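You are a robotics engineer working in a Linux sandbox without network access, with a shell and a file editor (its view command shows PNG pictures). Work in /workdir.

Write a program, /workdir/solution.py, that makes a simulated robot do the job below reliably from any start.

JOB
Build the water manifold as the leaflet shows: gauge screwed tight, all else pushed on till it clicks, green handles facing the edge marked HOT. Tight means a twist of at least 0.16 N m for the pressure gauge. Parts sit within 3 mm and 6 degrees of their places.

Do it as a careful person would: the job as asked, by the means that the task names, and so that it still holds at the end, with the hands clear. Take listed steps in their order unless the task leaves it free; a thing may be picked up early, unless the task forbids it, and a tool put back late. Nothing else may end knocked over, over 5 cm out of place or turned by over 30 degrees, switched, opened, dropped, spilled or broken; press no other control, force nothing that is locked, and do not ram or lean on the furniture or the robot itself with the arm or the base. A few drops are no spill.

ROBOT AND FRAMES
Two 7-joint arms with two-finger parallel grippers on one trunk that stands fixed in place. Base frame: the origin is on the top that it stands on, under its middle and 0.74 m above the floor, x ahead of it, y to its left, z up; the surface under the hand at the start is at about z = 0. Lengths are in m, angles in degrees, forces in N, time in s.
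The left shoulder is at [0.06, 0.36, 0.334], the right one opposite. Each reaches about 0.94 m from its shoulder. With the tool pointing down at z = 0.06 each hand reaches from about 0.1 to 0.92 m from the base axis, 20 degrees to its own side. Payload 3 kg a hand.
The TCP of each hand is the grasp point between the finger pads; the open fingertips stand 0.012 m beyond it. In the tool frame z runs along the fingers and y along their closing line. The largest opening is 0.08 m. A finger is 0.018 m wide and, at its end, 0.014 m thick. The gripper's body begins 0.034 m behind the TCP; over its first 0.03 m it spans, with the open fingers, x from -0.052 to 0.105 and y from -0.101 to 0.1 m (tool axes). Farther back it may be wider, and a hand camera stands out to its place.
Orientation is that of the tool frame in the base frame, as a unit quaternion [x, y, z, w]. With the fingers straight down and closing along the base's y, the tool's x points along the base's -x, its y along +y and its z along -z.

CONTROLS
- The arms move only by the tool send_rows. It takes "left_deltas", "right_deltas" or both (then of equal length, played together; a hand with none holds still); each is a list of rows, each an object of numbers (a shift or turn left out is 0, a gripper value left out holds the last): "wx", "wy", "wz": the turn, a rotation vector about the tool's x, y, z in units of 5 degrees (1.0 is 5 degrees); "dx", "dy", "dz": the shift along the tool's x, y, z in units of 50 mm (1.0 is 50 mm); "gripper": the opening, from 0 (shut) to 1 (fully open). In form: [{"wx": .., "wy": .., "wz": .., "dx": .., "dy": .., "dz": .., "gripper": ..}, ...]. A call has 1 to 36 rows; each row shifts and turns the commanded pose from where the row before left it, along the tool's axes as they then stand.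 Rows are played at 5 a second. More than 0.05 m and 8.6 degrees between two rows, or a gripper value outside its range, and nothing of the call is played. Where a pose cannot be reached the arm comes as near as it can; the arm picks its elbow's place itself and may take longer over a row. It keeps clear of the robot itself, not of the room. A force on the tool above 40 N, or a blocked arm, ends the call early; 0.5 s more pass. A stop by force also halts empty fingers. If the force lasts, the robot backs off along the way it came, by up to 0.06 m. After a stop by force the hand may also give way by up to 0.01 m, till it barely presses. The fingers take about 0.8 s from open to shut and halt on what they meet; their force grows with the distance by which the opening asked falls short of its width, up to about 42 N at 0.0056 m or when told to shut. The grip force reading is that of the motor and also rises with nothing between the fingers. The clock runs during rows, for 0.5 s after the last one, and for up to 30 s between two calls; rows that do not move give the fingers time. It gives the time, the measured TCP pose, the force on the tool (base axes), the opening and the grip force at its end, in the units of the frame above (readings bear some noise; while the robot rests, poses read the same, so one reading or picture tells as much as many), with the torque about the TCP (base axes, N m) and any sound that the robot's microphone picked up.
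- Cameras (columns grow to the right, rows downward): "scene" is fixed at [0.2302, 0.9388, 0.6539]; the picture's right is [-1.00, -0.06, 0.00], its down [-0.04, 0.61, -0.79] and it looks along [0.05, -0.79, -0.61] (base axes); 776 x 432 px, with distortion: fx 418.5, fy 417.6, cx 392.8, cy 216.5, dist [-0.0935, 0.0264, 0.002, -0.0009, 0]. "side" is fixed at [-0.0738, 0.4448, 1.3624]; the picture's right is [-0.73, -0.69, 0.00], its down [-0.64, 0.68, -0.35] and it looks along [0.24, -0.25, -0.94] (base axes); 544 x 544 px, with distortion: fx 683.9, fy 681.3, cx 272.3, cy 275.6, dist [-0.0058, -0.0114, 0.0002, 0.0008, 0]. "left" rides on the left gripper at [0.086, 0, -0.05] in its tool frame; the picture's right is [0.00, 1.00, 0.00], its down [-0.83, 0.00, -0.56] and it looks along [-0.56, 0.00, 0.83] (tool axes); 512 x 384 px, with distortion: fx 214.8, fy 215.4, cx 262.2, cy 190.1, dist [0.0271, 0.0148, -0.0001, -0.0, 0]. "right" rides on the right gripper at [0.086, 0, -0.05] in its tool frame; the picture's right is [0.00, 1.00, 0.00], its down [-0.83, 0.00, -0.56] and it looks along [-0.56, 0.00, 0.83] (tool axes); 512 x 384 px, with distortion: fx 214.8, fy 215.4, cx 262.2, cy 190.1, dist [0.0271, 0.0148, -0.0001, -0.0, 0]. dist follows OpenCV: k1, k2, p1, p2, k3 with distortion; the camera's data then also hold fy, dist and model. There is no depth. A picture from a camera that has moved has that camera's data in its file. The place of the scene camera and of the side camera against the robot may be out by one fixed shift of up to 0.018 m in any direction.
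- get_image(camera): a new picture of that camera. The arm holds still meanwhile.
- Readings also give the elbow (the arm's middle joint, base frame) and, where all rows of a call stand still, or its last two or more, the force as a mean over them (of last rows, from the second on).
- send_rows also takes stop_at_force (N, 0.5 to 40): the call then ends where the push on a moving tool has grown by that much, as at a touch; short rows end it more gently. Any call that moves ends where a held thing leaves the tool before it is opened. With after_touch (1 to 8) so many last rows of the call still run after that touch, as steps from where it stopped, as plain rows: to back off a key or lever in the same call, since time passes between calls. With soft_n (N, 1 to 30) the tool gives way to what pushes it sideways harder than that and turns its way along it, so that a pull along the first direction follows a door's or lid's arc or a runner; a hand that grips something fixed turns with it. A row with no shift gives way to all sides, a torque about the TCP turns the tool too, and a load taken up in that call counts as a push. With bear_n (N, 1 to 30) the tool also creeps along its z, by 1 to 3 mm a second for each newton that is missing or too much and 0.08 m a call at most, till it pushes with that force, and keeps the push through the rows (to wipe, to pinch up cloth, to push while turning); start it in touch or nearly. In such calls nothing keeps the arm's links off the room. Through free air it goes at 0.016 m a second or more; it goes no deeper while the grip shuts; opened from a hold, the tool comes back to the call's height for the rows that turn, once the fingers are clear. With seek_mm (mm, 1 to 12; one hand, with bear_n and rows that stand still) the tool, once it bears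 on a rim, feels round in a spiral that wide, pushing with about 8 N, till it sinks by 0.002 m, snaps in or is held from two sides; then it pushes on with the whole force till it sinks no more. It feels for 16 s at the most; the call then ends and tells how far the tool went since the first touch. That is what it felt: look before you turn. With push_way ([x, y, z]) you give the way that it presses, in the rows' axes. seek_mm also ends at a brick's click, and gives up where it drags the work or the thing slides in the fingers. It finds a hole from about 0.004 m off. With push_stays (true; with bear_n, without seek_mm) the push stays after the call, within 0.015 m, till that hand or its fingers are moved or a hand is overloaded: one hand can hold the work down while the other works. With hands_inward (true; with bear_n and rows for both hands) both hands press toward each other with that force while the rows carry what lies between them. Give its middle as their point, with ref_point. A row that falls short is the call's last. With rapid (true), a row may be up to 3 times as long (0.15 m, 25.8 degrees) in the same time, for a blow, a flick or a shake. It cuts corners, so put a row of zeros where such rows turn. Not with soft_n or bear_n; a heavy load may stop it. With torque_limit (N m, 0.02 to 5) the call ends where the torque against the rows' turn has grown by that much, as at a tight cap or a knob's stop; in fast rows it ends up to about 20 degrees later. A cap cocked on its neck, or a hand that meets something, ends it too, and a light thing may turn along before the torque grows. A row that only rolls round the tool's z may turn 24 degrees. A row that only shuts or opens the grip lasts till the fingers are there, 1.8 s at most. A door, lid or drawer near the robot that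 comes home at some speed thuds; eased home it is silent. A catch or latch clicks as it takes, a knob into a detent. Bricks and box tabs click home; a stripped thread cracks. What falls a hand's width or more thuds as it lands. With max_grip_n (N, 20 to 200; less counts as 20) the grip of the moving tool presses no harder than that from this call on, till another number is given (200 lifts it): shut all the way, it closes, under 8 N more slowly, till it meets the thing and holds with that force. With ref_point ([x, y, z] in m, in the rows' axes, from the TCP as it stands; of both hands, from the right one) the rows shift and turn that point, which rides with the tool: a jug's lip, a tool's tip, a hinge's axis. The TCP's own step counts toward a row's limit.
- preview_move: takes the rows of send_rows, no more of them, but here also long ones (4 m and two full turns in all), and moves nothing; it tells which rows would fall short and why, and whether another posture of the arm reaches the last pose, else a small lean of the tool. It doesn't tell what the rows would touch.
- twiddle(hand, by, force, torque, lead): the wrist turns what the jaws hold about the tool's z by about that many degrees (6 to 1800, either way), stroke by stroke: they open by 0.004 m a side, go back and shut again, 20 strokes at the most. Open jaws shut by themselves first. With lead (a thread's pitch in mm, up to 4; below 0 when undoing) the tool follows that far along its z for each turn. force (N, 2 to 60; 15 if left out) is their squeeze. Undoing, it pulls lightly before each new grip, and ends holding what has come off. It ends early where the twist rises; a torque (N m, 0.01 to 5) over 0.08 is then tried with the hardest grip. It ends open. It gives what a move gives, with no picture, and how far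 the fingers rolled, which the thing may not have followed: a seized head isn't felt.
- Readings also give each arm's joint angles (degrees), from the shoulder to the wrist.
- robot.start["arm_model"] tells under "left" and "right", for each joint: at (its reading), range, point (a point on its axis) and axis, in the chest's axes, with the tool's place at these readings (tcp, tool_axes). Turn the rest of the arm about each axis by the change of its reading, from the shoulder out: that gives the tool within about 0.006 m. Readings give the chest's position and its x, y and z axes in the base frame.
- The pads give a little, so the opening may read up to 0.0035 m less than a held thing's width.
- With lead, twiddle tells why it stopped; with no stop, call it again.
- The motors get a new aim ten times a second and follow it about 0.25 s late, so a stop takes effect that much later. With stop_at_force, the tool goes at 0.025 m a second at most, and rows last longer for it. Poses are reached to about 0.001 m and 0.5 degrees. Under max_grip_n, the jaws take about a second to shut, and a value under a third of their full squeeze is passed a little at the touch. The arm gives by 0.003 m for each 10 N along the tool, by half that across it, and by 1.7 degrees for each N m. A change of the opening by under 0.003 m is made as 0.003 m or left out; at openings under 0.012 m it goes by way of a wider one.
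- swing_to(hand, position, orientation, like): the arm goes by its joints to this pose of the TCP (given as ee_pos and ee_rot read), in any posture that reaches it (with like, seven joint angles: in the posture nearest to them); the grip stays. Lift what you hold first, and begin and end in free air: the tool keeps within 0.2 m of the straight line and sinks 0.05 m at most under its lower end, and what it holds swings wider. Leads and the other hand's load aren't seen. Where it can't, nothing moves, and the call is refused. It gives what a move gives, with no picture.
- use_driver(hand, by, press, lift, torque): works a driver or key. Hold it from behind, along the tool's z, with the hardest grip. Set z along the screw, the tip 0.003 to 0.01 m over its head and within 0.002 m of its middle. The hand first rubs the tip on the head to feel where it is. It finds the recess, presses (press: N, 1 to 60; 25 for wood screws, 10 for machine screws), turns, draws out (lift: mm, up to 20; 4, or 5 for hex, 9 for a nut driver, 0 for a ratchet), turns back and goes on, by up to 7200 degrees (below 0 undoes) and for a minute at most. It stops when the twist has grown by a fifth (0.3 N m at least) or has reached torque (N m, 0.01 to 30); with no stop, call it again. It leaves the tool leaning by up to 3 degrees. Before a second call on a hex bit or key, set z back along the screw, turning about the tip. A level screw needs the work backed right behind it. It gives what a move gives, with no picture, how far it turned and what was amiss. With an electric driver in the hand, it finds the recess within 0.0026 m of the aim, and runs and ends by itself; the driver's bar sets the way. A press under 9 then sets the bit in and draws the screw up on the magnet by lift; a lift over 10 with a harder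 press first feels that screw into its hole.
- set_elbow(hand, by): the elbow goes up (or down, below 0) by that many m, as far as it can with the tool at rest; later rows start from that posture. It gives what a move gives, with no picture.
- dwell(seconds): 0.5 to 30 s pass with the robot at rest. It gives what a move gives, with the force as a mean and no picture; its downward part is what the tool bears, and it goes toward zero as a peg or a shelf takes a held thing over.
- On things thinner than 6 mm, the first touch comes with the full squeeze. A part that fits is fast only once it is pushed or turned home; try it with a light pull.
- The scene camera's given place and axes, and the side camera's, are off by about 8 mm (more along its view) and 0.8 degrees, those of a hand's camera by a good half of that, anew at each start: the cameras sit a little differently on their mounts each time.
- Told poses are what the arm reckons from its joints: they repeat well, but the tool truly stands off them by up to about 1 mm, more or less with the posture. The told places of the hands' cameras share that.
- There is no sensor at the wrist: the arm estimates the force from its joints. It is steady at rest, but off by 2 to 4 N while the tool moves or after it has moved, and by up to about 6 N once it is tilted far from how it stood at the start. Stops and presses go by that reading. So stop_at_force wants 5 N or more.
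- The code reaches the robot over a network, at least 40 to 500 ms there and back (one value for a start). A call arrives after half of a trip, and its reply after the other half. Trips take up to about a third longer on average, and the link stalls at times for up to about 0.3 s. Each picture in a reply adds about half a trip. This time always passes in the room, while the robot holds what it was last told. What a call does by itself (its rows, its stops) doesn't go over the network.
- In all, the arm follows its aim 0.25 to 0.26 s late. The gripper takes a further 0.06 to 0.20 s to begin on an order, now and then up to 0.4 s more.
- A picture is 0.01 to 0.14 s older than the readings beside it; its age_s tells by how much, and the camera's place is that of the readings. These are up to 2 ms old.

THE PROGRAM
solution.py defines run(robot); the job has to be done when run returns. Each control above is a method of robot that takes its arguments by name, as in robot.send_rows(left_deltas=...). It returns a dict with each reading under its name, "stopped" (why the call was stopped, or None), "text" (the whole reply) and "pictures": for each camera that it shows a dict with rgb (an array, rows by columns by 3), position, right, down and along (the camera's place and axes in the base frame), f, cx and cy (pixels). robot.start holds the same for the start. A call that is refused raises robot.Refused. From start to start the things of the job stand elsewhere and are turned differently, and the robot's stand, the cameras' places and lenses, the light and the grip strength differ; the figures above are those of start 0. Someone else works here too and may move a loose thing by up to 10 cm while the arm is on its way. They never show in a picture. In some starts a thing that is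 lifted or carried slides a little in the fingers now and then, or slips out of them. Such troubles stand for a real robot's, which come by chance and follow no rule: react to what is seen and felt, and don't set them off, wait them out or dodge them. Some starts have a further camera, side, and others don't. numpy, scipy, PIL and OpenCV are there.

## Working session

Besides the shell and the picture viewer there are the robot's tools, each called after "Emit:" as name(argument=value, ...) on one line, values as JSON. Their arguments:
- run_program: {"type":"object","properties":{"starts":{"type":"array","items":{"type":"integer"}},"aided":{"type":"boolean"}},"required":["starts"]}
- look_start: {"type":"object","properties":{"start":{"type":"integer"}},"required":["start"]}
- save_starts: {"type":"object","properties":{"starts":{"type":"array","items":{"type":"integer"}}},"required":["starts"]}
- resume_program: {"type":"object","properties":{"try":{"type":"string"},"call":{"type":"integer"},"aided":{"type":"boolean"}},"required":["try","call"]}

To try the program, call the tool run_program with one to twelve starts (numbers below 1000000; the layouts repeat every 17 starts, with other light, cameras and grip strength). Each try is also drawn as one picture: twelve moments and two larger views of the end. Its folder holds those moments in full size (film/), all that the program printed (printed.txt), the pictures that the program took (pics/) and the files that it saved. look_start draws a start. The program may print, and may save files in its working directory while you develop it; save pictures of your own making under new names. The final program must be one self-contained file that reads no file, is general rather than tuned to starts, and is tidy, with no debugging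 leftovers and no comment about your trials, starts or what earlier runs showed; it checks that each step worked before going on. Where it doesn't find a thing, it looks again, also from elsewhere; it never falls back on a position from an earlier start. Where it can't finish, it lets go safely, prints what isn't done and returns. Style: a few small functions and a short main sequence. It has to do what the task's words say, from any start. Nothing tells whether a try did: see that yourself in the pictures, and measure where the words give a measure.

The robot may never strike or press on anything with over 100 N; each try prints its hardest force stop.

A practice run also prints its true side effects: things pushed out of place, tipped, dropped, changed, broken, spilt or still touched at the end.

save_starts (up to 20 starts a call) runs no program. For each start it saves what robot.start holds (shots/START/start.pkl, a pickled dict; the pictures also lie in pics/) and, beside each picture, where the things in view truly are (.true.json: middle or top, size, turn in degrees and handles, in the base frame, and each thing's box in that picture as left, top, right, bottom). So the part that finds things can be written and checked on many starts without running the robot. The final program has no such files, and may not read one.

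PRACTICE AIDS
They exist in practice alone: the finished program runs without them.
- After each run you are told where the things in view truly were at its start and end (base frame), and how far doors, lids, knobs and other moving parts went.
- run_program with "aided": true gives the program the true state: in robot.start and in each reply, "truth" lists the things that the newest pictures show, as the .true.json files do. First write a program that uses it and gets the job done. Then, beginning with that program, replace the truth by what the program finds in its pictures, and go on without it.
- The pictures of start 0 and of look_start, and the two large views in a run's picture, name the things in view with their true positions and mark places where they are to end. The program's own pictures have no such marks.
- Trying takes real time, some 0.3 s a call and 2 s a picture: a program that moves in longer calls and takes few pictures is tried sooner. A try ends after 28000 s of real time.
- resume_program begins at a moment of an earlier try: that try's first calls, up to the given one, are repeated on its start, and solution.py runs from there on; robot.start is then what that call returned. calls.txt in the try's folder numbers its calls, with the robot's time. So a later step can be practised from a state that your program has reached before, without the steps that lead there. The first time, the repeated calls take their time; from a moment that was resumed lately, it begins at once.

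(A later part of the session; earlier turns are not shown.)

```bash
cd /workdir && cat src/30_sight.py src/35_parts.py
```

```text
# ---------------------------------------------------------------- pictures

WHITE, DARK, COPPER, BRASS, GREEN, RED, BLUE, COLOURED = range(8)
FINGER_OUTLINE = [(.01, -.001, .013), (.01, .016, .013), (.011, -.001, -.01), (.011, .019, -.01),
                  (.013, .008, -.034), (.013, .032, -.034)]


def ramp(values, low, high):
    return np.clip((values - low) / (high - low), 0, 1)


def grey_of(rgb, white, widths):
    """The colour of the picture's grey parts, mostly the table, narrowed down from a first guess."""
    pixels = rgb[::4, ::4].reshape(-1, 3)
    for width in widths:
        tint = pixels / white
        off = np.ptp(tint, axis=1) / tint.mean(1)
        white = np.median(pixels[off <= max(width, np.quantile(off, 0.02))], 0)
    return white


def balanced(rgb, casts):
    """The picture scaled so that grey reads (1, 1, 1). Its colour cast is added to those of its camera so far."""
    rgb = rgb.astype(np.float32) + 1
    casts.append(unit(grey_of(rgb, np.ones(3), (0.45, 0.3, 0.2, 0.1, 0.1))))
    cast = np.median(casts, 0)
    return (rgb / cast / norm(grey_of(rgb, cast, [0.08]))).astype(np.float32)


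def colour_maps(rgb):
    """How well each pixel shows each of the colours, from 0 to 1."""
    hue, strength, light = cv2.split(cv2.cvtColor(cv2.GaussianBlur(rgb, (0, 0), 0.6), cv2.COLOR_RGB2HSV))

    def tone(middle, flat, zero, weak, strong):
        return ramp(np.abs((hue - middle + 180) % 360 - 180), zero, flat) * ramp(strength, weak, strong)

    plain = ramp(strength, 0.45, 0.2)
    return np.stack([plain * ramp(light, 1.05, 1.35), ramp(light, 1.0, 0.6) * ramp(strength, 0.6, 0.35),
                     tone(21, 4, 10, 0.35, 0.52), tone(40, 6, 12, 0.43, 0.53), tone(125, 35, 60, 0.1, 0.25),
                     tone(2, 8, 15, 0.3, 0.55), tone(222, 20, 35, 0.2, 0.45), 1 - plain], -1)


class Picture:
    """A picture of a hand camera, with the hand as it then stood."""

    def __init__(self, data, arm):
        self.arm, self.tool, self.opening = arm, arm.tool, arm.opening
        self.covers = Part(arm.load.kind, arm.tool @ arm.load.frame).solids() if arm.load else []
        self.told = pose(data["position"], np.transpose([data["right"], data["down"], data["along"]]))
        self.focal = np.array([data["f"], data.get("fy", data["f"])])
        self.middle = np.array([data["cx"], data["cy"]])
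        self.lens = np.array(data.get("dist", [0.0] * 5), float)
        self.rgb = balanced(data["rgb"], arm.casts)
        self.colours = colour_maps(self.rgb)
        self.shades = cv2.GaussianBlur(np.log(self.rgb + 0.15), (0, 0), 0.7)

    @property
    def camera(self):
        error = self.arm.mount_error
        return self.told @ pose(error[:3], Rot.from_rotvec(error[3:]).as_matrix())

    def of_load(self):
        """The same picture in the tool's frame, with the load as a thing to look at."""
        picture = copy.copy(self)
        picture.told, picture.tool, picture.covers = inverse(self.tool) @ self.told, np.eye(4), []
        return picture

    def without(self, solids):
        """The same picture with these solids covered up."""
        picture = copy.copy(self)
        picture.covers = self.covers + solids
        return picture

    def project(self, points):
        camera = self.camera
        local = (points - camera[:3, 3]) @ camera[:3, :3]
        flat = local[..., :2] / np.maximum(local[..., 2:], 1e-4)
        square = np.minimum(dot(flat, flat), 4)
        k1, k2, p1, p2, k3 = self.lens
        skew = 2 * flat * (flat @ [[p2], [p1]]) + square * [p2, p1]
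        return (flat * (1 + square * (k1 + square * (k2 + square * k3))) + skew) * self.focal + self.middle

    def rays(self, pixels):
        flat = cv2.undistortPoints(((pixels - self.middle) / self.focal)[:, None], np.eye(3), self.lens)[:, 0]
        return unit(np.c_[flat, np.ones(len(flat))] @ self.camera[:3, :3].T)

    def open_view(self):
        """1 for the pixels that neither the hand nor anything that is covered up hides, else 0."""
        mask = np.ones(self.rgb.shape[:2], np.float32)
        mask[:2] = mask[-2:] = mask[:, :2] = mask[:, -2:] = 0
        finger = np.array([(x * wide, self.opening / 2 + y, z) for x in (-1, 1) for wide, y, z in FINGER_OUTLINE])
        blocks = [placed(self.tool, finger[corners] * [1, side, 1]) for side in (-1, 1)
                  for corners in ([0, 1, 2, 3, 6, 7, 8, 9], [2, 3, 4, 5, 8, 9, 10, 11])]
        for block in blocks + [solid.corners() for solid in self.covers]:
            if (placed(inverse(self.told), block)[:, 2] < 0.01).any():
                continue
            pixels = np.clip(self.project(block), -2000, 2000)
            cv2.fillConvexPoly(mask, cv2.convexHull(pixels.astype(np.int32)), 0)
        mask[int(self.project(placed(self.tool, [0.02, 0, -0.03]))[1]):] = 0
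        return mask

    def shows(self, point, radius, slant):
        """Whether the point lies in open view, with this much round it, at most so many degrees off straight below."""
        return (angle_between(self.camera[:3, 3] - point, UP) < slant
                and self.sample(self.open_view(), grid(level(point), radius, radius / 2)).min() == 1)

    def sample(self, image, points):
        """The image's values where a grid of points (rows, columns, 3) falls."""
        pixels = self.project(points).astype(np.float32)
        return cv2.remap(image, pixels[..., 0], pixels[..., 1], cv2.INTER_LINEAR)


def grid(frame, half, spacing):
    """Points spread over the frame's x-y plane."""
    x, y = (np.arange(-round(h / spacing), round(h / spacing) + 1) * spacing for h in np.broadcast_to(half, 2))
    return frame[:3, 3] + x[:, None, None] * frame[:3, 0] + y[:, None] * frame[:3, 1]


def mean_view(pictures, image_of, points):
    """An image of each picture, laid on the grid of points and averaged over the pictures that see them."""
    seen = [p.sample(p.open_view(), points) for p in pictures]
    total = sum(p.sample(image_of(p), points) * s for p, s in zip(pictures, seen))
    return total / np.maximum(sum(seen, np.zeros(points.shape[:2], np.float32)), 1)


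def peak(values, points):
    return points[np.unravel_index(values.argmax(), values.shape)], values.max()


# ---------------------------------------------------------------- the board

# The board's frame lies under its middle; its -x points to the edge marked HOT. Ports count from 1.
BAR_X = {"hot": -0.048, "cold": 0.048}
PORT_TOP, CLAMP_Y = 0.079, 0.116
WORK_AREA = (np.array([0.36, 0.15, 0.0]), (0.34, 0.55))  # middle and half sides
TABLE_AREA = (np.array([0.36, 0.15, 0.0]), (0.45, 0.65))


def port(bar, number):
    return np.array([BAR_X[bar], 0.058 * (3.5 - number), PORT_TOP])


SPIGOTS = np.array([port(bar, n) for bar in BAR_X for n in range(1, 7) if (bar, n) != ("cold", 6)])


def find_board(pictures):
    """The board's rough frame: two copper bars, with red clamps on the hot one and blue on the cold one."""
    spacing = 0.003
    points = grid(level(WORK_AREA[0] + 0.048 * UP), WORK_AREA[1], spacing)
    marks = {COPPER: [(x, y, weight) for x, weight in ((-.048, 1), (.048, 1), (0, -1), (-.09, -.5), (.09, -.5))
                      for y in np.linspace(-.17, .17, 18)] + [(x, y, -2) for x in (-.048, .048) for y in (-.2, .2)],
             RED: [(BAR_X["hot"], y, 8) for y in (-CLAMP_Y, CLAMP_Y)],
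             BLUE: [(BAR_X["cold"], y, 8) for y in (-CLAMP_Y, CLAMP_Y)]}
    maps = {c: np.pad(ndimage.gaussian_filter(mean_view(pictures, lambda p: p.colours[..., c], points), 1), 80) for c in marks}
    found = []
    for yaw in range(-180, 180, 2):
        score = 0
        for colour, spots in marks.items():
            offsets = np.round(np.array(spots)[:, :2] @ turn(UP, yaw)[:2, :2].T / spacing).astype(int) + 80
            for (i, j), spot in zip(offsets, spots):
                score = score + spot[2] * maps[colour][i:i + points.shape[0], j:j + points.shape[1]]
        centre, best = peak(score, points)
        found.append((best, yaw, centre * FLAT))
    best, yaw, centre = max(found, key=lambda f: f[0])
    if best < 25:
        raise Trouble("the board is not in sight")
    return pose(centre, turn(UP, yaw))


def spigot_response(picture, points, spacing):
    """How well each point of a grid is the middle of a spigot's dark end."""
    radius, blur = 0.0064, max(0.0005, spacing)
    away = norm(grid(np.eye(4), radius + 3 * blur, spacing), axis=-1) - radius
    ring = away * np.exp(-0.5 * (away / blur) ** 2)
    ring = np.where(ring > 0, ring / ring[ring > 0].sum(), -ring / ring[ring < 0].sum())
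    return cv2.filter2D(picture.sample(picture.rgb @ np.float32([1, 0, -0.7]), points), -1, ring)


def spigots_seen(picture, board, slack):
    """(spigot, pixel) for each spigot in the picture, searched as one pattern first and then one by one."""
    spots = [(spigot, at) for spigot, at in zip(SPIGOTS, placed(board, SPIGOTS)) if picture.shows(at, 0.008, 55)]
    if not spots:
        return []
    offsets = grid(np.eye(4), slack + 0.009, 0.001)
    together = sum(ndimage.maximum_filter(spigot_response(picture, at + offsets, 0.001), 5) for _, at in spots)
    shift = peak(ndimage.gaussian_filter(together, 1)[9:-9, 9:-9], offsets[9:-9, 9:-9])[0]
    seen = []
    for spigot, at in spots:
        points = grid(level(at + shift), 0.013, 0.0002)
        middle, response = peak(spigot_response(picture, points, 0.0002)[42:-42, 42:-42], points[42:-42, 42:-42])
        if response > 0.1:
            seen.append((spigot, picture.project(middle)))
    return seen


def calibrate(arm, pictures, board, yaw_doubt=1.0):
    """Fits how the arm's camera sits on its mount, and the board's frame, to the spigots in the pictures."""
    def frame(values):
        arm.mount_error = values[:6]
        return board @ pose([*values[6:8], 0], turn(UP, np.degrees(values[8])))

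    def misses(values, sights, stray):
        trial = frame(values)
        pixels = np.concatenate([(p.project(placed(trial, spigots)) - seen).ravel() for p, spigots, seen in sights])
        return np.r_[stray * np.arctan(pixels / stray), values[:6] / 0.01, values[8] / yaw_doubt]

    values = np.r_[arm.mount_error, 0, 0, 0]
    for slack in (0.024, 0.012, 0.002):
        sights = [(p, spigots_seen(p, frame(values), slack)) for p in pictures]
        sights = [(p, *map(np.array, zip(*seen))) for p, seen in sights if len(seen) >= 3]
        if not sights:
            raise Trouble("the %s camera does not see the spigots" % arm.hand)
        fit = least_squares(misses, values, args=(sights, slack * 400), x_scale=1e-3)
        values = fit.x
    if len(fit.fun) < 40 or np.median(np.abs(fit.fun)) > 0.6:
        raise Trouble("the %s camera's pictures do not fit the board" % arm.hand)
    return frame(values)


# ---------------------------------------------------------------- the leaflet's stand

LEAFLET_WIDTH, LEAFLET_HEIGHT, LEAFLET_LEAN = 0.42, 0.31, 30


def crossings(a, b):
    """Points in space where the rays of like features in two pictures meet."""
    sift = cv2.SIFT_create(contrastThreshold=0.02)
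    (spots_a, marks_a), (spots_b, marks_b) = (
        sift.detectAndCompute(np.clip(p.rgb.mean(2) * 128, 0, 255).astype(np.uint8), p.open_view().astype(np.uint8))
        for p in (a, b))
    pairs = cv2.BFMatcher(crossCheck=True).match(marks_a, marks_b)
    rays_a = a.rays(np.array([spots_a[pair.queryIdx].pt for pair in pairs]))
    rays_b = b.rays(np.array([spots_b[pair.trainIdx].pt for pair in pairs]))
    across, baseline = np.cross(rays_a, rays_b), b.camera[:3, 3] - a.camera[:3, 3]
    points = a.camera[:3, 3] + rays_a * dot(np.cross(baseline, rays_b), across) / dot(across, across)
    return points[np.abs(unit(across) @ baseline) < 0.005]


def find_leaflet(row, pictures):
    """The leaning leaflet and the stand behind it, as a box: its plane from a row of pictures, its ends from all."""
    points = np.vstack([crossings(a, b) for a, b in zip(row, row[1:])])
    points = points[(points[:, 2] > 0) & (points[:, 2] < 0.28)]
    planes = []
    for yaw in np.arange(-90, 90, 0.25):
        axes = turn(UP, yaw) @ turn([0, 1, 0], LEAFLET_LEAN)
        alike = np.exp(-(np.subtract.outer(points @ axes[:, 0], points @ axes[:, 0]) / 0.003) ** 2)
        planes.append((alike.sum(1).max(), points[alike[alike.sum(1).argmax()] > 0.3], axes))
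    _, printed, axes = max(planes, key=lambda plane: plane[0])
    if len(printed) < 30:
        raise Trouble("the leaflet is not in sight")
    foot = np.median(printed @ axes, 0) @ axes.T
    foot -= axes[:, 2] * foot[2] / axes[2, 2]
    shifts, half = np.linspace(-0.4, 0.4, 401), round(LEAFLET_WIDTH / 0.004)
    sheet = mean_view(pictures, lambda p: p.shades[..., 1], grid(pose(foot + 0.06 * axes[:, 2], axes[:, [2, 1, 0]]), (0.07, 0.4), 0.002))
    lower_edge = ramp(np.abs(ndimage.gaussian_filter(sheet, 1, order=(2, 0))[:18]).max(0), 0.01, 0.03)
    sides = ramp(np.median(np.abs(ndimage.gaussian_filter(sheet, 1.5, order=(0, 1))[12:]), 0), 0, 0.02)
    covered = (np.abs(np.subtract.outer(shifts, (printed - foot) @ axes[:, 1])) < LEAFLET_WIDTH / 2).mean(1)
    fits = ndimage.uniform_filter1d(lower_edge, 2 * half) + covered + 0.1 * np.roll(sides, half) * np.roll(sides, -half)
    foot += axes[:, 1] * shifts[fits.argmax()]
    return Box(foot + axes @ [0.06, 0, LEAFLET_HEIGHT / 2], axes, (0.064, LEAFLET_WIDTH / 2 + 0.008, LEAFLET_HEIGHT / 2))


# ---------------------------------------------------------------- the parts

@dataclass(eq=False)
class Kind:
    """A kind of part. Its frame lies at its foot, with z along it and x toward the handle, if it has one."""
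    name: str
    outline: list  # from the foot's middle to the top's: (radius, height, colour of the surface that ends there)
    body: tuple  # where it is widest and is held: (radius, from height, to height, colour)
    grip_at: float
    tilts: tuple = (0, 90, 180)  # in which it can rest
    stands_at: float = 0.0  # the height of its foot in its rack
    handle: Box = None

    def __post_init__(self):
        self.radius, self.length = max(r for r, _, _ in self.outline), self.outline[-1][1]
        self.rims, self.flanks = [], []
        ends = [np.array([r, 0.0, z]) for r, z, _ in [(0, 0, None)] + self.outline]
        faces = [(b - a, np.cross([0, 1, 0], unit(b - a)), colour)
                 for a, b, (_, _, colour) in zip(ends, ends[1:], self.outline)]
        for k, (way, normal, colour) in enumerate(faces):
            if colour is None:
                continue
            for end, inward, j in ((ends[k], way, k - 1), (ends[k + 1], -way, k + 1)):
                if end[0]:
                    beyond = faces[j][1] * (faces[j][2] == colour)
                    for spin in np.linspace(0, 360, 8 + int(end[0] / 0.0012), endpoint=False):
                        self.rims.append(np.r_[(np.array([end, [0, 1, 0], inward, normal, beyond]) @ turn(UP, spin).T).ravel(), colour])
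            count = int((ends[k + 1] - ends[k])[2] / 0.005)
            self.flanks += [(*(ends[k] + t * (ends[k + 1] - ends[k]))[::2], colour) for t in (np.arange(count) + 0.5) / count]
        radius, low, high, _ = self.body
        self.core = np.array([(0, 0, z, min(z, self.length - z, next(r for r, top, _ in self.outline if top >= z)))
                              for z in np.linspace(0.005, self.length - 0.005, 8)])
        self.balls = list(self.core) + [(*(radius - 0.005) * turn(UP, spin)[:2, 0], z, 0.005)
                                        for z in (low + 0.005, high - 0.005) for spin in range(0, 360, 45)]
        if self.handle:
            self.balls += [(*(self.handle.centre + z * UP), 0.006) for z in (-0.01, 0, 0.01)]
            for normal, beyond in ((a, b) for a in SIX_WAYS for b in SIX_WAYS if a @ b == 0):
                along = np.cross(normal, beyond)
                for t in np.linspace(-0.7, 0.7, 6) if along[2] else [0]:
                    point = self.handle.centre + (normal + beyond + t * along) * self.handle.half
                    self.rims.append(np.r_[point, along, -2 * beyond * self.handle.half, normal, beyond, GREEN])
        self.rims, self.flanks, self.balls = map(np.array, (self.rims, self.flanks, self.balls))

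    def at_rest(self, tilt, yaw, height):
        """Its frame where it rests at a tilt, with the point at this height of its axis over the origin."""
        axes = turn(UP, yaw) @ turn([0, 1, 0], tilt)
        lowest = min(z * axes[2, 2] - r * np.sin(np.radians(tilt)) for r, z, _ in self.outline)
        return pose(-height * axes[:, 2] * FLAT - lowest * UP, axes)

    def edges(self, eyes):
        """For each eye (n, 3) in the part's frame, its edges: points, steps across their faces, colours, which are seen."""
        rims = np.broadcast_to(self.rims, (len(eyes),) + self.rims.shape)
        point, along, inward, normal, beyond = (rims[..., k:k + 3] for k in range(0, 15, 3))
        sight = unit(eyes[:, None] - point)
        seen = (dot(normal, sight) > 0.1) & (dot(beyond, sight) <= 0)
        across = np.cross(along, sight)
        across *= dot(across, inward) / (dot(across, across) + 1e-9)

        radius, height, colour = np.tile(self.flanks, (2, 1)).T[..., None]
        side = np.repeat([1, -1], len(self.flanks))[:, None]
        away = norm(eyes[:, None, :2], axis=-1, keepdims=True) + 1e-9
        toward, ratio = eyes[:, None] * FLAT / away, np.minimum(radius / away, 1)
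        out = ratio * toward + side * np.sqrt(1 - ratio ** 2) * np.cross(UP, toward)
        point = np.concatenate([point, radius * out + height * UP], 1)
        seen = np.concatenate([seen, ratio < 0.5], 1)[..., 0] & ~self.hides(point, eyes[:, None] - point)
        return point, np.concatenate([across, -2 * radius * out], 1), np.r_[self.rims[:, 15], colour[:, 0]].astype(int), seen

    def hides(self, points, ways):
        radius, low, high, _ = self.body
        limits = np.sort((np.array([low + 0.001, high - 0.001]) - points[..., 2:]) / (ways[..., 2:] + 1e-9), -1)
        first, last = np.maximum(limits[..., :1], 0), limits[..., 1:]
        nearest = np.clip(-dot(points[..., :2], ways[..., :2]) / dot(ways[..., :2], ways[..., :2]), first, last)
        return (first < last)[..., 0] & (norm((points + nearest * ways)[..., :2], axis=-1) < radius - 0.0015)


COLLAR = [(.008, 0, None), (.012, 0, DARK), (.013, .0035, DARK)]
GAUGE = Kind("gauge", [(.006, 0, BRASS), (.006, .0265, BRASS), (.025, .0265, DARK), (.025, .0464, DARK),
                       (.023, .0464, None), (0, .0464, WHITE)], (.025, .0265, .0464, WHITE), 0.038,
             tilts=(0, 54, 90, 180), stands_at=0.008)
STOP = Kind("end stop", COLLAR + [(.013, .026, BRASS), (.0095, .03, BRASS), (0, .03, BRASS)], (.013, 0, .026, BRASS), 0.02)
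VALVE = Kind("valve", COLLAR + [(.013, .0565, BRASS), (.012, .06, WHITE), (.008, .06, WHITE), (0, .06, COLOURED)],
             (.013, 0, .06, BRASS), 0.048, handle=Box(np.array([.022, 0, .031]), np.eye(3), np.array([.0025, .004, .015])))
ARRESTOR = Kind("arrestor", COLLAR + [(.013, .02, BRASS), (.011, .02, BRASS), (.011, .096, COPPER),
                                      (.006, .106, COPPER), (0, .106, COPPER)], (.011, 0, .096, COPPER), 0.087, (0, 91))
BLUE_STUB, RED_STUB = (
    Kind(name, [(.0064, 0, DARK), (.008, 0, colour), (.008, .1, colour), (.0064, .1, colour), (0, .1, DARK)],
         (.008, 0, .1, colour), 0.085, (0, 90)) for name, colour in (("blue stub", BLUE), ("red stub", RED)))
KINDS = (GAUGE, VALVE, ARRESTOR, BLUE_STUB, RED_STUB, STOP)


@dataclass(eq=False)
class Part:
    kind: Kind
    frame: np.ndarray

    @property
    def foot(self):
        return self.frame[:3, 3]

    @property
    def middle(self):
        return placed(self.frame, np.mean(self.kind.body[1:3]) * UP)

    @property
    def tilt(self):
        return angle_between(self.frame[:3, 2], UP)

    def solids(self):
        (radius, low, _, _), handle, axes = self.kind.body, self.kind.handle, self.frame[:3, :3]
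        solids = [Rod(placed(self.frame, low * UP), axes[:, 2], radius, self.kind.length - low)]
        solids += [Rod(self.foot, axes[:, 2], self.kind.outline[0][0], low)] if low else []
        return solids + ([Box(placed(self.frame, handle.centre), axes, handle.half)] if handle else [])

    def balls(self):
        return carried(self.kind.balls, self.frame[None])[0]


def likeness(kind, frames, pictures, blur=0.0, lenient=0.0):
    """How well the pictures show the kind's edges at each of the frames (n, 4, 4), from 0 to 1."""
    total, weight = np.zeros(len(frames)), np.zeros(len(frames))
    for picture in pictures:
        view = picture.open_view()
        middles = frames[:, :3, 3] + frames[:, :3, 2] * kind.length * 0.7
        inside = np.flatnonzero(picture.sample(view, middles[None])[0] > 0.5)
        if not len(inside):
            continue
        axes, feet = frames[inside, :3, :3], frames[inside, None, :3, 3]
        eyes = ((picture.camera[:3, 3] - feet) @ axes)[:, 0]
        point, inward, colour, seen = kind.edges(eyes)
        pixel = norm(eyes[:, None] - point, axis=-1, keepdims=True) / picture.focal[0]
        width = norm(inward, axis=-1, keepdims=True) + 1e-9
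        edge, step = (picture.project((point + s * inward / width * pixel) @ axes.swapaxes(1, 2) + feet) for s in (0, 1))
        near = np.maximum(1.3, blur / pixel)
        deep = np.maximum(near, np.minimum(3, width / pixel / 2))

        def across(image, reach):
            return [cv2.remap(image, (edge + s * reach * (step - edge)).astype(np.float32), None, cv2.INTER_LINEAR) for s in (1, -1)]

        seen &= np.minimum(*across(view, deep)) > 0.5
        contrast = norm(np.subtract(*across(picture.shades, near)), axis=-1)
        member, member_out = (values[:, np.arange(len(colour)), colour] for values in across(picture.colours, deep))
        fits = (lenient + (1 - lenient) * member * (1 - 0.85 * member_out)) * contrast / (contrast + 0.25)
        counts = seen * (ramp(width / pixel, -1, 3) / pixel)[..., 0]
        total[inside] += (fits * counts).sum(1)
        weight[inside] += counts.sum(1) + 0.03 * (1 / pixel[..., 0]).sum(1)
    return total / np.maximum(weight, 1e-9)


def refine(kind, frame, pictures, pivot, spread, rounds=7):
    """The frame that fits best near the given one, and its likeness.

    It may shift (m) along and turn (degrees) about the axes of the pivot frame, by about the six values of spread.
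    """
    rng = np.random.default_rng(0)
    middle, width = np.zeros(6), np.array(spread, float)
    count = 40 * np.count_nonzero(spread)
    for blur in np.geomspace(max(spread[:3]) / 2, 0.0003, rounds):
        trials = middle + width * rng.normal(size=(count, 6))
        trials[0] = middle
        best = trials[np.argsort(-likeness(kind, varied(frame, pivot, trials), pictures, blur))[:count // 8]]
        middle, width = best.mean(0), 0.35 * width + 0.7 * best.std(0)
    found = varied(frame, pivot, middle[None])
    return found[0], likeness(kind, found, pictures)[0]


def varied(frame, pivot, changes):
    moves = np.tile(np.eye(4), (len(changes), 1, 1))
    moves[:, :3, 3], moves[:, :3, :3] = changes[:, :3], Rot.from_rotvec(changes[:, 3:], degrees=True).as_matrix()
    return pivot @ moves @ inverse(pivot) @ frame


def likely_frames(kind, tilt, pictures, points, where=True):
    """Frames of the kind resting at a tilt on each point of a grid that has its colour."""
    height = kind.length * (0.3 if tilt else 0.8)
    colour = int(min(kind.flanks, key=lambda flank: abs(flank[1] - height))[2]) if tilt else kind.body[3]
    rests = np.array([kind.at_rest(tilt, yaw, height) for yaw in (range(0, 360, 20) if tilt % 180 else [0])])
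    shown = mean_view(pictures, lambda p: cv2.dilate(p.colours[..., colour], np.ones((5, 5))),
                      points + placed(rests[0], height * UP))
    spots = points[where & (shown > 0.4)]
    frames = np.tile(rests, (len(spots), 1, 1))
    frames[:, :3, 3] += np.repeat(spots, len(rests), 0)
    return frames


def turned_to_handle(kind, frame, pictures):
    """The frame, spun about its z till its x points to the middle of the green handle."""
    if not kind.handle:
        return frame
    spins = np.arange(-180, 180, 2)
    frames = varied(frame, frame, np.outer(spins, [0, 0, 0, 0, 0, 1]))
    spots = kind.handle.centre + np.outer(np.linspace(-0.014, 0.014, 8), UP)
    green = np.zeros(len(spins))
    for picture in pictures:
        eyes = ((picture.camera[:3, 3] - frame[:3, 3]) @ frames[:, :3, :3])[:, None]
        shown = picture.sample(picture.colours[..., GREEN], spots @ frames[:, :3, :3].swapaxes(1, 2) + frame[:3, 3])
        green += ((shown - 0.1) * ~kind.hides(spots, eyes - spots)).mean(1) / (eyes ** 2).sum((1, 2))
    best = spins[ndimage.gaussian_filter1d(green, 3, mode="wrap").argmax()]
    away = (spins - best + 180) % 360 - 180
    weights = np.maximum(green - 0.3 * green.max(), 0) * (np.abs(away) < 25) + 1e-9
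    return frame @ level(np.zeros(3), best + np.average(away, weights=weights))


def fitted_to(kind, frame, pictures):
    """The part that fits best near a rough frame, and its likeness. One that stands on end stays on end."""
    on_end = abs(frame[2, 2]) > 0.999
    spread = np.array([.002, .002, 0, 0, 0, 0] if on_end else [.002, .002, .003, 7, 7, 0])
    for scale in (1,) if on_end else (1, 0.5):
        frame = turned_to_handle(kind, frame, pictures)
        frame, score = refine(kind, frame, pictures, pose(Part(kind, frame).middle, frame[:3, :3]), scale * spread, 5)
    return Part(kind, turned_to_handle(kind, frame, pictures)), score


def parts_seen(kind, frames, pictures, count):
    """(part, likeness) for the frames that look most like the kind and differ from each other, best first."""
    scores = np.concatenate([[]] + [likeness(kind, frames[k:k + 500], pictures, 0.002) for k in range(0, len(frames), 500)])
    found = []
    while len(found) < count and scores.max(initial=0) > 0.1:
        frame = frames[scores.argmax()]
        found.append(fitted_to(kind, frame, pictures))
        scores[(norm(frames[:, :3, 3] - frame[:3, 3], axis=1) < 1.6 * kind.radius) & (frames[:, :3, 2] @ frame[:3, 2] > 0.85)] = 0
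    return sorted(found, key=lambda pair: -pair[1])



def slide_of(load, picture):
    """How far a load has slid down between the fingers, if that is more than can be misjudged."""
    slides, down = np.arange(-0.004, 0.028, 0.0005), picture.tool[:3, :3].T @ -UP
    fits = likeness(load.kind, np.array([shifted(load.frame, s * down) for s in slides]), [picture.of_load()], 0.001, 0.4)
    slide = slides[ndimage.gaussian_filter1d(fits, 1).argmax()]
    note("slide", load.kind.name, slide * 1e3, fits.max(), fits[8])
    return slide if slide > 0.003 else 0.0
```

```bash
cd /workdir && cat src/40_arm.py src/50_bench.py
```

```text
# ---------------------------------------------------------------- moving an arm

PARKED = {"left": np.array([0.0, -35, -50, 135, -30, 70, -35]), "right": np.array([0.0, -25, 0, 130, 0, 75, 0])}
OPEN = 0.08
GENTLE = 12  # N: moves near things end at this force
SIGHT_LINE = unit(np.array([-0.4, 0.0, 0.92]))  # in tool axes: the middle of what the fingers leave free to see
LOW_AIR = Box(np.zeros(3), np.eye(3), (3, 3, 0.05))  # not travelled through, as things get moved about in it


class Arm:
    def __init__(self, robot, hand, bench):
        self.robot, self.hand, self.bench = robot, hand, bench
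        self.mount_error, self.casts = np.zeros(6), []  # of its camera
        self.board = None  # the board's frame, as this arm measures it
        self.load = None  # the part in the fingers, with its frame in the tool's
        self.refused = np.zeros((0, 7))  # postures that the robot would not go through
        self.read(robot.start)
        self.lens_at = placed(inverse(self.tool), robot.start["pictures"][hand]["position"])

    @property
    def other(self):
        return self.bench.arms[HANDS[self.hand == "right"]]

    def read(self, reply):
        self.reply = reply
        self.tool = pose(reply[self.hand + "_ee_pos"], Rot.from_quat(reply[self.hand + "_ee_rot"]).as_matrix())
        self.aim = self.tool  # the commanded frame, from which rows count
        self.joints = np.array(reply[self.hand + "_joint angles"], float)
        self.opening = reply[self.hand + "_width"]
        self.force = np.array(reply[self.hand + "_force"], float)
        if self.load and (self.opening < 0.006 or "left the tool" in str(reply["stopped"])):
            part, self.load = Part(self.load.kind, self.tool @ self.load.frame), None
            self.bench.slipped(part)
            raise Trouble("the %s slipped out of the %s hand" % (part.kind.name, self.hand))
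        return reply

    def tool_balls(self):
        """The hand and its load, the latter also where it would be after a slide."""
        balls = hand_balls(self.opening)
        return np.vstack([balls, self.load.balls(), self.load.balls() + [0, 0, 0.015, 0]]) if self.load else balls

    def clearance(self, joints, tool_balls, solids, other_joints):
        """Free room round the arm in each posture, beyond what the robot itself keeps free."""
        balls = arm_balls(self.hand, joints, tool_balls)
        far = balls[:, 20:len(LINK_BALLS) + len(PALM_BALLS) + 2 * len(FINGER_BALLS)]
        other = arm_balls(self.other.hand, other_joints, hand_balls(OPEN))[0, 1:]
        from_refused = np.abs(joints[:, None] - self.refused).max(2).min(1, initial=360)
        return np.min([room_gap(balls[:, 10:], solids), ball_gap(far, FEET) - FOOT_ROOM,
                       ball_gap(far[:, 3:], balls[:, :11]) - SELF_ROOM, ball_gap(balls[:, 5:], other) - ARM_ROOM,
                       0.002 * (from_refused - 5), 0.01 * joint_margin(joints)], 0)

    def posture_for(self, frames, tool_balls, solids, room=0.002, near=None):
        """The best posture at the first tool frame from which the arm can follow all of them, and its cost."""
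        track = np.stack([postures(self.hand, f[:3, 3], f[:3, :3]) for f in frames], 1)
        margin = joint_margin(track).min(1)
        usable = (margin > 3) & (np.abs(np.diff(track, axis=1)).max((1, 2), initial=0) < 25)
        track, margin = track[usable], margin[usable]
        first = track[:, 0]
        cost = 0.15 * np.maximum(15 - margin, 0) + np.abs(first) @ [.004, 0, .008, 0, .008, 0, .004]
        cost += 0.02 * np.maximum(15 - first[:, 5], 0)
        if near is not None:
            cost += 0.003 * np.abs(first - near).sum(1)
        for k in np.argsort(cost)[:24:3]:
            if self.clearance(track[k], tool_balls, solids, PARKED[self.other.hand]).min() > room:
                return first[k], cost[k]
        return None, np.inf

    def raised(self, joints, height):
        """The nearest posture with the tool straight above where it is in this one."""
        frame = link_frames(self.hand, joints)[0, 7]
        choice = postures(self.hand, frame[:3, 3] * FLAT + height * UP, frame[:3, :3])
        away = np.where(joint_margin(choice) > 3, np.abs(choice - joints).sum(1), np.inf)
        return choice[away.argmin()] if away.min() < np.inf and height > frame[2, 3] else joints

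    def route(self, goal):
        """Postures that lead to the goal by straight, free joint moves, as low and direct as may be."""
        solids, balls = self.bench.solids() + [LOW_AIR], self.tool_balls()
        ends = np.array([self.joints, goal])
        at_ends = np.minimum(self.clearance(ends, balls, solids, self.other.joints), 0.02)

        def free(a, b):
            steps = np.linspace(a, b, int(np.abs(b - a).max() / 2) + 2)
            away = np.abs(steps[:, None] - ends).max(2)
            need = np.minimum(0.02, (at_ends - 0.002 + 0.001 * np.maximum(away - 2, 0)).min(1))
            return all((self.clearance(steps[k::4], balls, solids, self.other.joints) >= need[k::4]).all()
                       for k in range(min(4, len(steps))))

        top = link_frames(self.hand, ends)[:, 7, 2, 3].max()
        for path in itertools.chain([ends], ([ends[0], *(self.raised(end, top + extra) for end in ends), ends[1]]
                                             for extra in (0, 0.03, 0.06, 0.1, 0.15))):
            if all(map(free, path, path[1:])):
                return shortened(path, free)
        return shortened(tree_path(ends, free, np.random.default_rng(int(self.reply["time_s"] * 10))), free)

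    def swing(self, joints, halvings=2):
        """One straight joint move, made in halves where the robot refuses it. False if it refuses those too."""
        frame = link_frames(self.hand, joints)[0, 7]
        try:
            self.read(self.robot.swing_to(hand=self.hand, position=frame[:3, 3].tolist(), like=joints.tolist(),
                                          orientation=Rot.from_matrix(frame[:3, :3]).as_quat().tolist()))
        except self.robot.Refused:
            note("REF", self.hand, self.joints.round().tolist(), joints.round().tolist())
            if not halvings:
                self.refused = np.vstack([self.refused, joints])
            return halvings and self.swing((self.joints + joints) / 2, halvings - 1) and self.swing(joints, halvings - 1)
        note_off(self, joints)
        if self.reply["stopped"]:
            raise Trouble("the %s arm was stopped on its way" % self.hand)
        self.aim = frame
        return True

    def travel(self, goal):
        """Goes to a posture, with the other arm out of the way; a load is carried in short, slow moves."""
        if np.abs(goal - self.joints).max() < 0.5:
            return
        if np.abs(self.other.joints - PARKED[self.other.hand]).max() > 10 and goal is not PARKED[self.hand]:
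            self.other.travel(PARKED[self.other.hand])
        for _ in range(4):
            path, stops = self.route(goal), []
            for a, b in zip(path, path[1:]):
                way = norm(np.diff(link_frames(self.hand, np.linspace(a, b, 9))[:, 7, :3, 3], axis=0), axis=1).sum()
                count = max(np.abs(b - a).max() / 70, way / 0.08 if self.load else 0)
                stops += list(np.linspace(a, b, int(count) + 2)[1:])
            if all(map(self.swing, stops)):
                return
        raise NoWay("the robot refuses the %s arm's way" % self.hand)

    def send(self, rows, **options):
        return self.read(self.robot.send_rows(**{self.hand + "_deltas": rows}, **options))

    def line(self, frame, step=0.03, **options):
        """Leads the tool straight to the frame, in rows of at most this length."""
        axes, way = self.aim[:3, :3], frame[:3, 3] - self.aim[:3, 3]
        spin = Rot.from_matrix(axes.T @ frame[:3, :3]).as_rotvec(degrees=True)
        count = int(min(30, np.ceil(max(norm(way) / step, norm(spin) / 7, 1))))
        rows = []
        for _ in range(count):
            values = np.r_[axes.T @ way / count / 0.05, spin / count / 5]
            rows.append(dict(zip(("dx", "dy", "dz", "wx", "wy", "wz"), values.tolist())))
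            axes = axes @ Rot.from_rotvec(spin / count, degrees=True).as_matrix()
        if not self.send(rows, **options)["stopped"]:
            self.aim = frame
        return self.reply

    def ease_to(self, frame):
        if self.line(frame, stop_at_force=GENTLE)["stopped"] or norm(self.tool[:3, 3] - frame[:3, 3]) > 0.004:
            raise Trouble("the %s hand met something" % self.hand)

    def rise(self, height):
        self.line(shifted(self.aim, height * UP), stop_at_force=2 * GENTLE)

    def set_opening(self, opening):
        aim = self.aim
        self.send([{"gripper": float(np.clip(opening / OPEN, 0, 1))}])
        self.aim = aim

    def look(self):
        return Picture(self.robot.get_image(camera=self.hand)["pictures"][self.hand], self)

    def viewpoint(self, point, distance, attitudes):
        """A posture for a picture of the point: in the first attitude (yaw, lean) that is easy, else the least hard."""
        options = [(7, None)]
        for farther, (yaw, lean) in itertools.product((0, 0.07, 0.14), attitudes):
            axes = attitude(yaw * MIRROR[self.hand], lean)
            frame = pose(point - axes @ (self.lens_at + (distance + farther) * SIGHT_LINE), axes)
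            joints, cost = self.posture_for([frame], self.tool_balls(), self.bench.solids(), room=0.015)
            if cost < 2.6:
                return joints
            options.append((cost + 10 * farther, joints))
        return min(options, key=lambda option: option[0])[1]

    def look_at(self, point, distance, attitudes):
        """A list of one picture of the point, or of none if the arm cannot get there."""
        joints = self.viewpoint(point, distance, attitudes)
        if joints is not None:
            with suppress(NoWay):
                self.travel(joints)
                return [self.look()]
        return []


def tree_path(ends, free, rng):
    """A free path between two postures, found by growing a tree from each toward the other."""
    trees = [[ends[0]]], [[ends[1]]]
    for attempt in range(2000):
        side = attempt % 2
        aim = ends[0] + rng.uniform(-0.2, 1.2) * (ends[1] - ends[0]) + rng.normal(0, rng.uniform(10, 50), 7)
        aim = np.clip(aim, JOINT_RANGE[:, 0] + 4, JOINT_RANGE[:, 1] - 4)
        branch = min(trees[side], key=lambda b: norm(b[-1] - aim))
        node = branch[-1] + (aim - branch[-1]) * min(1, 45 / norm(aim - branch[-1]))
        if free(branch[-1], node):
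            trees[side].append(branch + [node])
            facing = min(trees[1 - side], key=lambda b: norm(b[-1] - node))
            if free(node, facing[-1]):
                note("TREE", attempt)
                return (branch + [node] + facing[::-1])[::1 - 2 * side]
    raise NoWay("there is no free way for the arm")


def shortened(path, free):
    short, k = [path[0]], 0
    while k < len(path) - 1:
        k = next(j for j in range(len(path) - 1, k, -1) if j == k + 1 or free(path[k], path[j]))
        short.append(path[k])
    return short


# ---------------------------------------------------------------- the bench

@dataclass(eq=False)
class Place:
    """Where a part belongs: on which port, at what height its foot meets it, and how much deeper it is home."""
    kind: Kind
    bar: str
    number: int
    mouth: float = PORT_TOP
    depth: float = 0.019
    part: Part = None  # what has been put on
    fast: bool = False  # it has clicked, or is tight
    tries: int = 0
    done: bool = False

    def __str__(self):
        return "%s on %s port %d" % (self.kind.name, self.bar, self.number)

    def frame(self, board):
        return board @ level(port(self.bar, self.number) * FLAT + (self.mouth - self.depth) * UP, 180)


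def leaflet_steps():
    valves = {"cold": (2, 3, 4), "hot": (2, 4, 5)}
    return [[Place(GAUGE, "cold", 6, depth=0.01)],
            [Place(STOP, "cold", 5), Place(STOP, "hot", 3), Place(STOP, "hot", 6)],
            *([Place(VALVE, bar, n) for n in valves[bar]] for bar in ("cold", "hot")),
            [Place(ARRESTOR, "cold", 1), Place(ARRESTOR, "hot", 1)],
            *([Place(kind, bar, n, mouth=0.12) for n in valves[bar]]
              for kind, bar in ((BLUE_STUB, "cold"), (RED_STUB, "hot")))]


FROM_ABOVE = [(0, 30), (0, 15), (30, 30), (-30, 30), (90, 30), (0, 0), (-90, 30), (180, 15)]
FROM_THREE_SIDES = [[(yaw + more, lean) for lean in (0, 15, -20, 35) for more in (0, 30, -30, 60, -60)] for yaw in (0, 110, -110)]
SURE, LIKELY, ABSENT = 0.29, 0.2, 0.12  # likenesses
UNSEEN = (Box(np.array([0.62, 0.15, 0.0]), np.eye(3), (0.32, 0.45, 0.27)),  # kept clear of till the table is surveyed
          Box(np.array([0.4, 0.15, 0.0]), np.eye(3), (0.27, 0.5, 0.11)))


class Bench:
    """What is known of the things on the table."""

    def __init__(self, robot):
        self.arms = {hand: Arm(robot, hand, self) for hand in HANDS}
        self.steps = leaflet_steps()
        self.places = [place for places in self.steps for place in places]
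        self.fixtures, self.racks, self.holes, self.loose = [], [], [], []
        self.unseen = list(UNSEEN)
        self.lost_at = None  # where a part was last known to be

    @property
    def board(self):
        return self.arms["right"].board

    @property
    def parts(self):
        return self.loose + [place.part for place in self.places if place.part]

    def things(self, but=None):
        """The solids that stand on the table, racks aside."""
        return TRUNK + PEDESTALS + self.fixtures + [solid for part in self.parts if part is not but for solid in part.solids()]

    def solids(self, but=None):
        return [TABLE] + WORKSPACE_SIDES + self.unseen + self.racks + self.things(but)

    def missing(self, kind):
        known = self.parts + [arm.load for arm in self.arms.values() if arm.load]
        return sum(place.kind is kind for place in self.places) - sum(part.kind is kind for part in known)

    def in_the_open(self, points, but=None):
        """Which points of the table, near the board, leave a hand room to work."""
        x, y, _ = np.moveaxis(placed(inverse(self.board), points), -1, 0)
        return ((np.abs(x - 0.015) < 0.185) & (np.abs(y) < 0.42) & (room_over(points, PEDESTALS) > 0.16)
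                & (room_over(points, TRUNK) > 0.1) & (room_over(points, self.racks + self.things(but), (0.01, 0.1, 0.2)) > 0.045))

    def survey(self, aside):
        """Finds the leaflet and the board from high above, then the cameras' mounts and the parts from closer by."""
        right, self.unseen, self.loose = self.arms["right"], list(UNSEEN), []
        high = [p for y in (-0.05, 0.1, 0.25) for p in right.look_at([0.36, y, 0] + aside, 0.41, [(0, 15), (0, 25)])]
        board = calibrate(right, high, find_board(high))
        self.unseen[0] = find_leaflet(high, high)
        pictures = []
        for arm in self.arms.values():
            near = placed(board, [0, 0, PORT_TOP]) - [0, 0.05 * MIRROR[arm.hand], 0] + aside / 2
            views = [p for distance, attitudes in (
                (0.2, [(0, 30), (0, 15)]), (0.17, [(90, 30), (90, 15), (60, 15)]), (0.2, [(170, 15), (150, 0)]),
                (0.17, [(-60, 15), (-60, 0), (-40, 15)])) for p in arm.look_at(near, distance, attitudes)]
            arm.board = board = calibrate(arm, views + high, board) if arm is right else calibrate(arm, views, board, 0.002)
            pictures += views + self.look_round(arm)
        self.fixtures = board_solids(self.board) + [find_leaflet(high, high + pictures)]
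        for kind in KINDS:
            frames = likely_frames(kind, 0, pictures, grid(level(WORK_AREA[0] + kind.stands_at * UP), WORK_AREA[1], 0.003))
            found = parts_seen(kind, self.possible(kind, frames), pictures, 9)
            self.loose += [part for part, score in found[:self.missing(kind)] if score > SURE]
        self.holes = [Part(part.kind, part.frame) for part in self.loose if part.kind not in (VALVE, STOP)]
        self.racks = [Box(hole.foot * FLAT, self.board[:3, :3], (0.028, 0.028, 0.02)) for hole in self.holes]
        self.unseen = []
        for part in self.loose:
            if part.kind.handle and not any(picture.shows(part.middle, 0.02, 30) for picture in pictures):
                pictures += self.views_of(part.middle, 0.2, [FROM_ABOVE])
                part.frame = fitted_to(part.kind, part.frame, pictures)[0].frame

    def look_round(self, arm):
        """Pictures of the table round the board's end on the arm's side."""
        side = -MIRROR[arm.hand] * np.sign(arm.board[1, 1])
        aims = placed(arm.board, [(0.085, 0.28 * side, 0.05), (-0.115, 0.28 * side, 0.05), (-0.015, 0.37 * side, 0.05)])
        return [p for aim in aims for p in arm.look_at(aim, 0.23, FROM_ABOVE)]

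    def views_of(self, point, distance, sides):
        """Pictures of a point from each side that can be reached, by the arm that is at work or else the nearer."""
        views = []
        for arm in sorted(self.arms.values(), key=lambda a: norm(a.tool[:3, 3] - point) + norm(FOOT[a.hand] - point) / 2):
            if len(views) < min(2, len(sides)) and not arm.other.load:
                views += [p for side in sides for p in arm.look_at(point, distance, side)]
        return views

    def possible(self, kind, frames):
        """Those of the frames at which a part would not stick in something else."""
        return frames[room_gap(carried(kind.core, frames), self.things()) > -0.009]

    def find(self, kind, pictures, middle, half):
        """(part, likeness) of what looks like the kind in an area, however it rests on the table, board or racks."""
        board, *bars, leaflet = self.fixtures
        known = bars + [Box(leaflet.centre + 0.04 * leaflet.axes[:, 2], leaflet.axes, leaflet.half)]
        unknown = [p.without(known + [solid for part in self.parts for solid in part.solids()]) for p in pictures]
        points = grid(level(middle * FLAT), half, 0.003)
        seen_twice = sum(p.sample(p.open_view(), points + 0.03 * UP) * (norm(points - p.camera[:3, 3], axis=-1) < 0.42)
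                         for p in pictures) > min(len(pictures), 2) - 0.5
        frames = [likely_frames(kind, tilt, unknown, points, seen_twice) for tilt in kind.tilts]
        frames += [hole.frame[None] for hole in self.holes if hole.kind is kind and (np.abs(hole.foot - middle)[:2] < half).all()]
        for height, tilt in itertools.product((0.005, 0.019, 0.04, 0.06), {*kind.tilts, 65, 80, 100, 115}):
            raised = likely_frames(kind, tilt, unknown, points + height * UP, seen_twice)
            frames.append(raised[np.abs(room_gap(carried(kind.core, raised), self.racks + [board] + bars)) < 0.004])
        frames = self.possible(kind, np.vstack(frames))
        note("frames", kind.name, len(frames))
        frames = frames[np.random.default_rng(0).permutation(len(frames))[:20000]]
        return [(part, score) for part, score in parts_seen(kind, frames, pictures, 6)
                if len(self.possible(kind, part.frame[None]))]

    def slipped(self, part):
        """Notes where a part left the fingers. Right over a free place of its kind, it may have landed on the port."""
        self.lost_at = part.middle * FLAT
        for place in self.places:
            frame = place.frame(self.board)
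            if place.kind is part.kind and not place.part and norm((frame[:3, 3] - part.foot) * FLAT) < 0.006:
                place.part = Part(part.kind, frame)

    def forget(self, part):
        self.loose = [other for other in self.loose if other is not part]
        for place in self.places:
            if place.part is part:
                place.part = None

    def lose(self, part):
        self.forget(part)
        self.lost_at = part.middle * FLAT
        raise Trouble("the %s is not where it was" % part.kind.name)

    def gone(self, part, pictures):
        """Whether the pictures show the part's place without the part."""
        top, others = placed(part.frame, 0.9 * part.kind.length * UP), self.things(but=part)
        clear = [p for p in pictures if p.shows(top, 0.02, 45) and p.shows(part.middle, 0.02, 45)
                 and room_over(np.linspace(part.middle, p.camera[:3, 3], 30), others, [0]).min() > 0.005]
        return bool(clear) and likeness(part.kind, part.frame[None], clear, 0.0015)[0] < ABSENT

    def overviews(self):
        """Sets of pictures of one stretch of the table after another, first of where something was lost."""
        if self.lost_at is not None:
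            yield self.views_of(self.lost_at, 0.24, FROM_THREE_SIDES)
        for arm in sorted(self.arms.values(), key=lambda a: norm(a.tool[:3, 3] - self.board[:3, 3])):
            yield self.look_round(arm)
        for x, y in ((0, -.1), (0, .1), (-.2, 0), (.25, -.35), (0, -.55), (-.25, -.35), (.25, .35), (0, .5), (-.25, .38), (.4, 0)):
            yield self.views_of(placed(self.board, [x, y, 0]), 0.3, FROM_THREE_SIDES)

    def search(self):
        """Finds every part that is missing, taking a close look at each thing that may be one."""
        for pictures in self.overviews():
            self.loose = [part for part in self.loose if not self.gone(part, pictures)]
            for kind in KINDS:
                while self.missing(kind) and self.confirm(self.find(kind, pictures, *TABLE_AREA)):
                    pass
            if not any(map(self.missing, KINDS)):
                self.lost_at = None
                return
        raise Trouble("one %s is nowhere to be seen" % next(filter(self.missing, KINDS)).name)

    def confirm(self, candidates):
        """Looks closely at the likeliest candidates in turn, and notes the first part that is really there."""
        seen = []
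        for rough, score in candidates:
            note("rough", rough.kind.name, score, rough.middle, rough.tilt)
            if score < LIKELY or len(seen) == 2 or any(norm(rough.middle - spot) < 0.04 for spot in seen):
                continue
            seen.append(rough.middle)
            views = self.views_of(rough.middle, 0.15, FROM_THREE_SIDES)
            found = self.find(rough.kind, views, rough.middle, 0.05) if len(views) > 1 else [(rough, score)]
            note_found(found)
            if found and found[0][1] > SURE - 0.04 * (rough.kind is GAUGE):
                self.loose.append(found[0][0])
                return True
        return False


def board_solids(board):
    solids = [Box(board[:3, 3], board[:3, :3], (0.11, 0.2, 0.018))]
    for bar, x in BAR_X.items():
        solids.append(Box(placed(board, [x, 0, 0.037]), board[:3, :3], (0.016, 0.18, 0.02)))
        solids += [Rod(placed(board, port(bar, n) * FLAT), UP, 0.0095, PORT_TOP) for n in range(1, 7)]
    return solids
```

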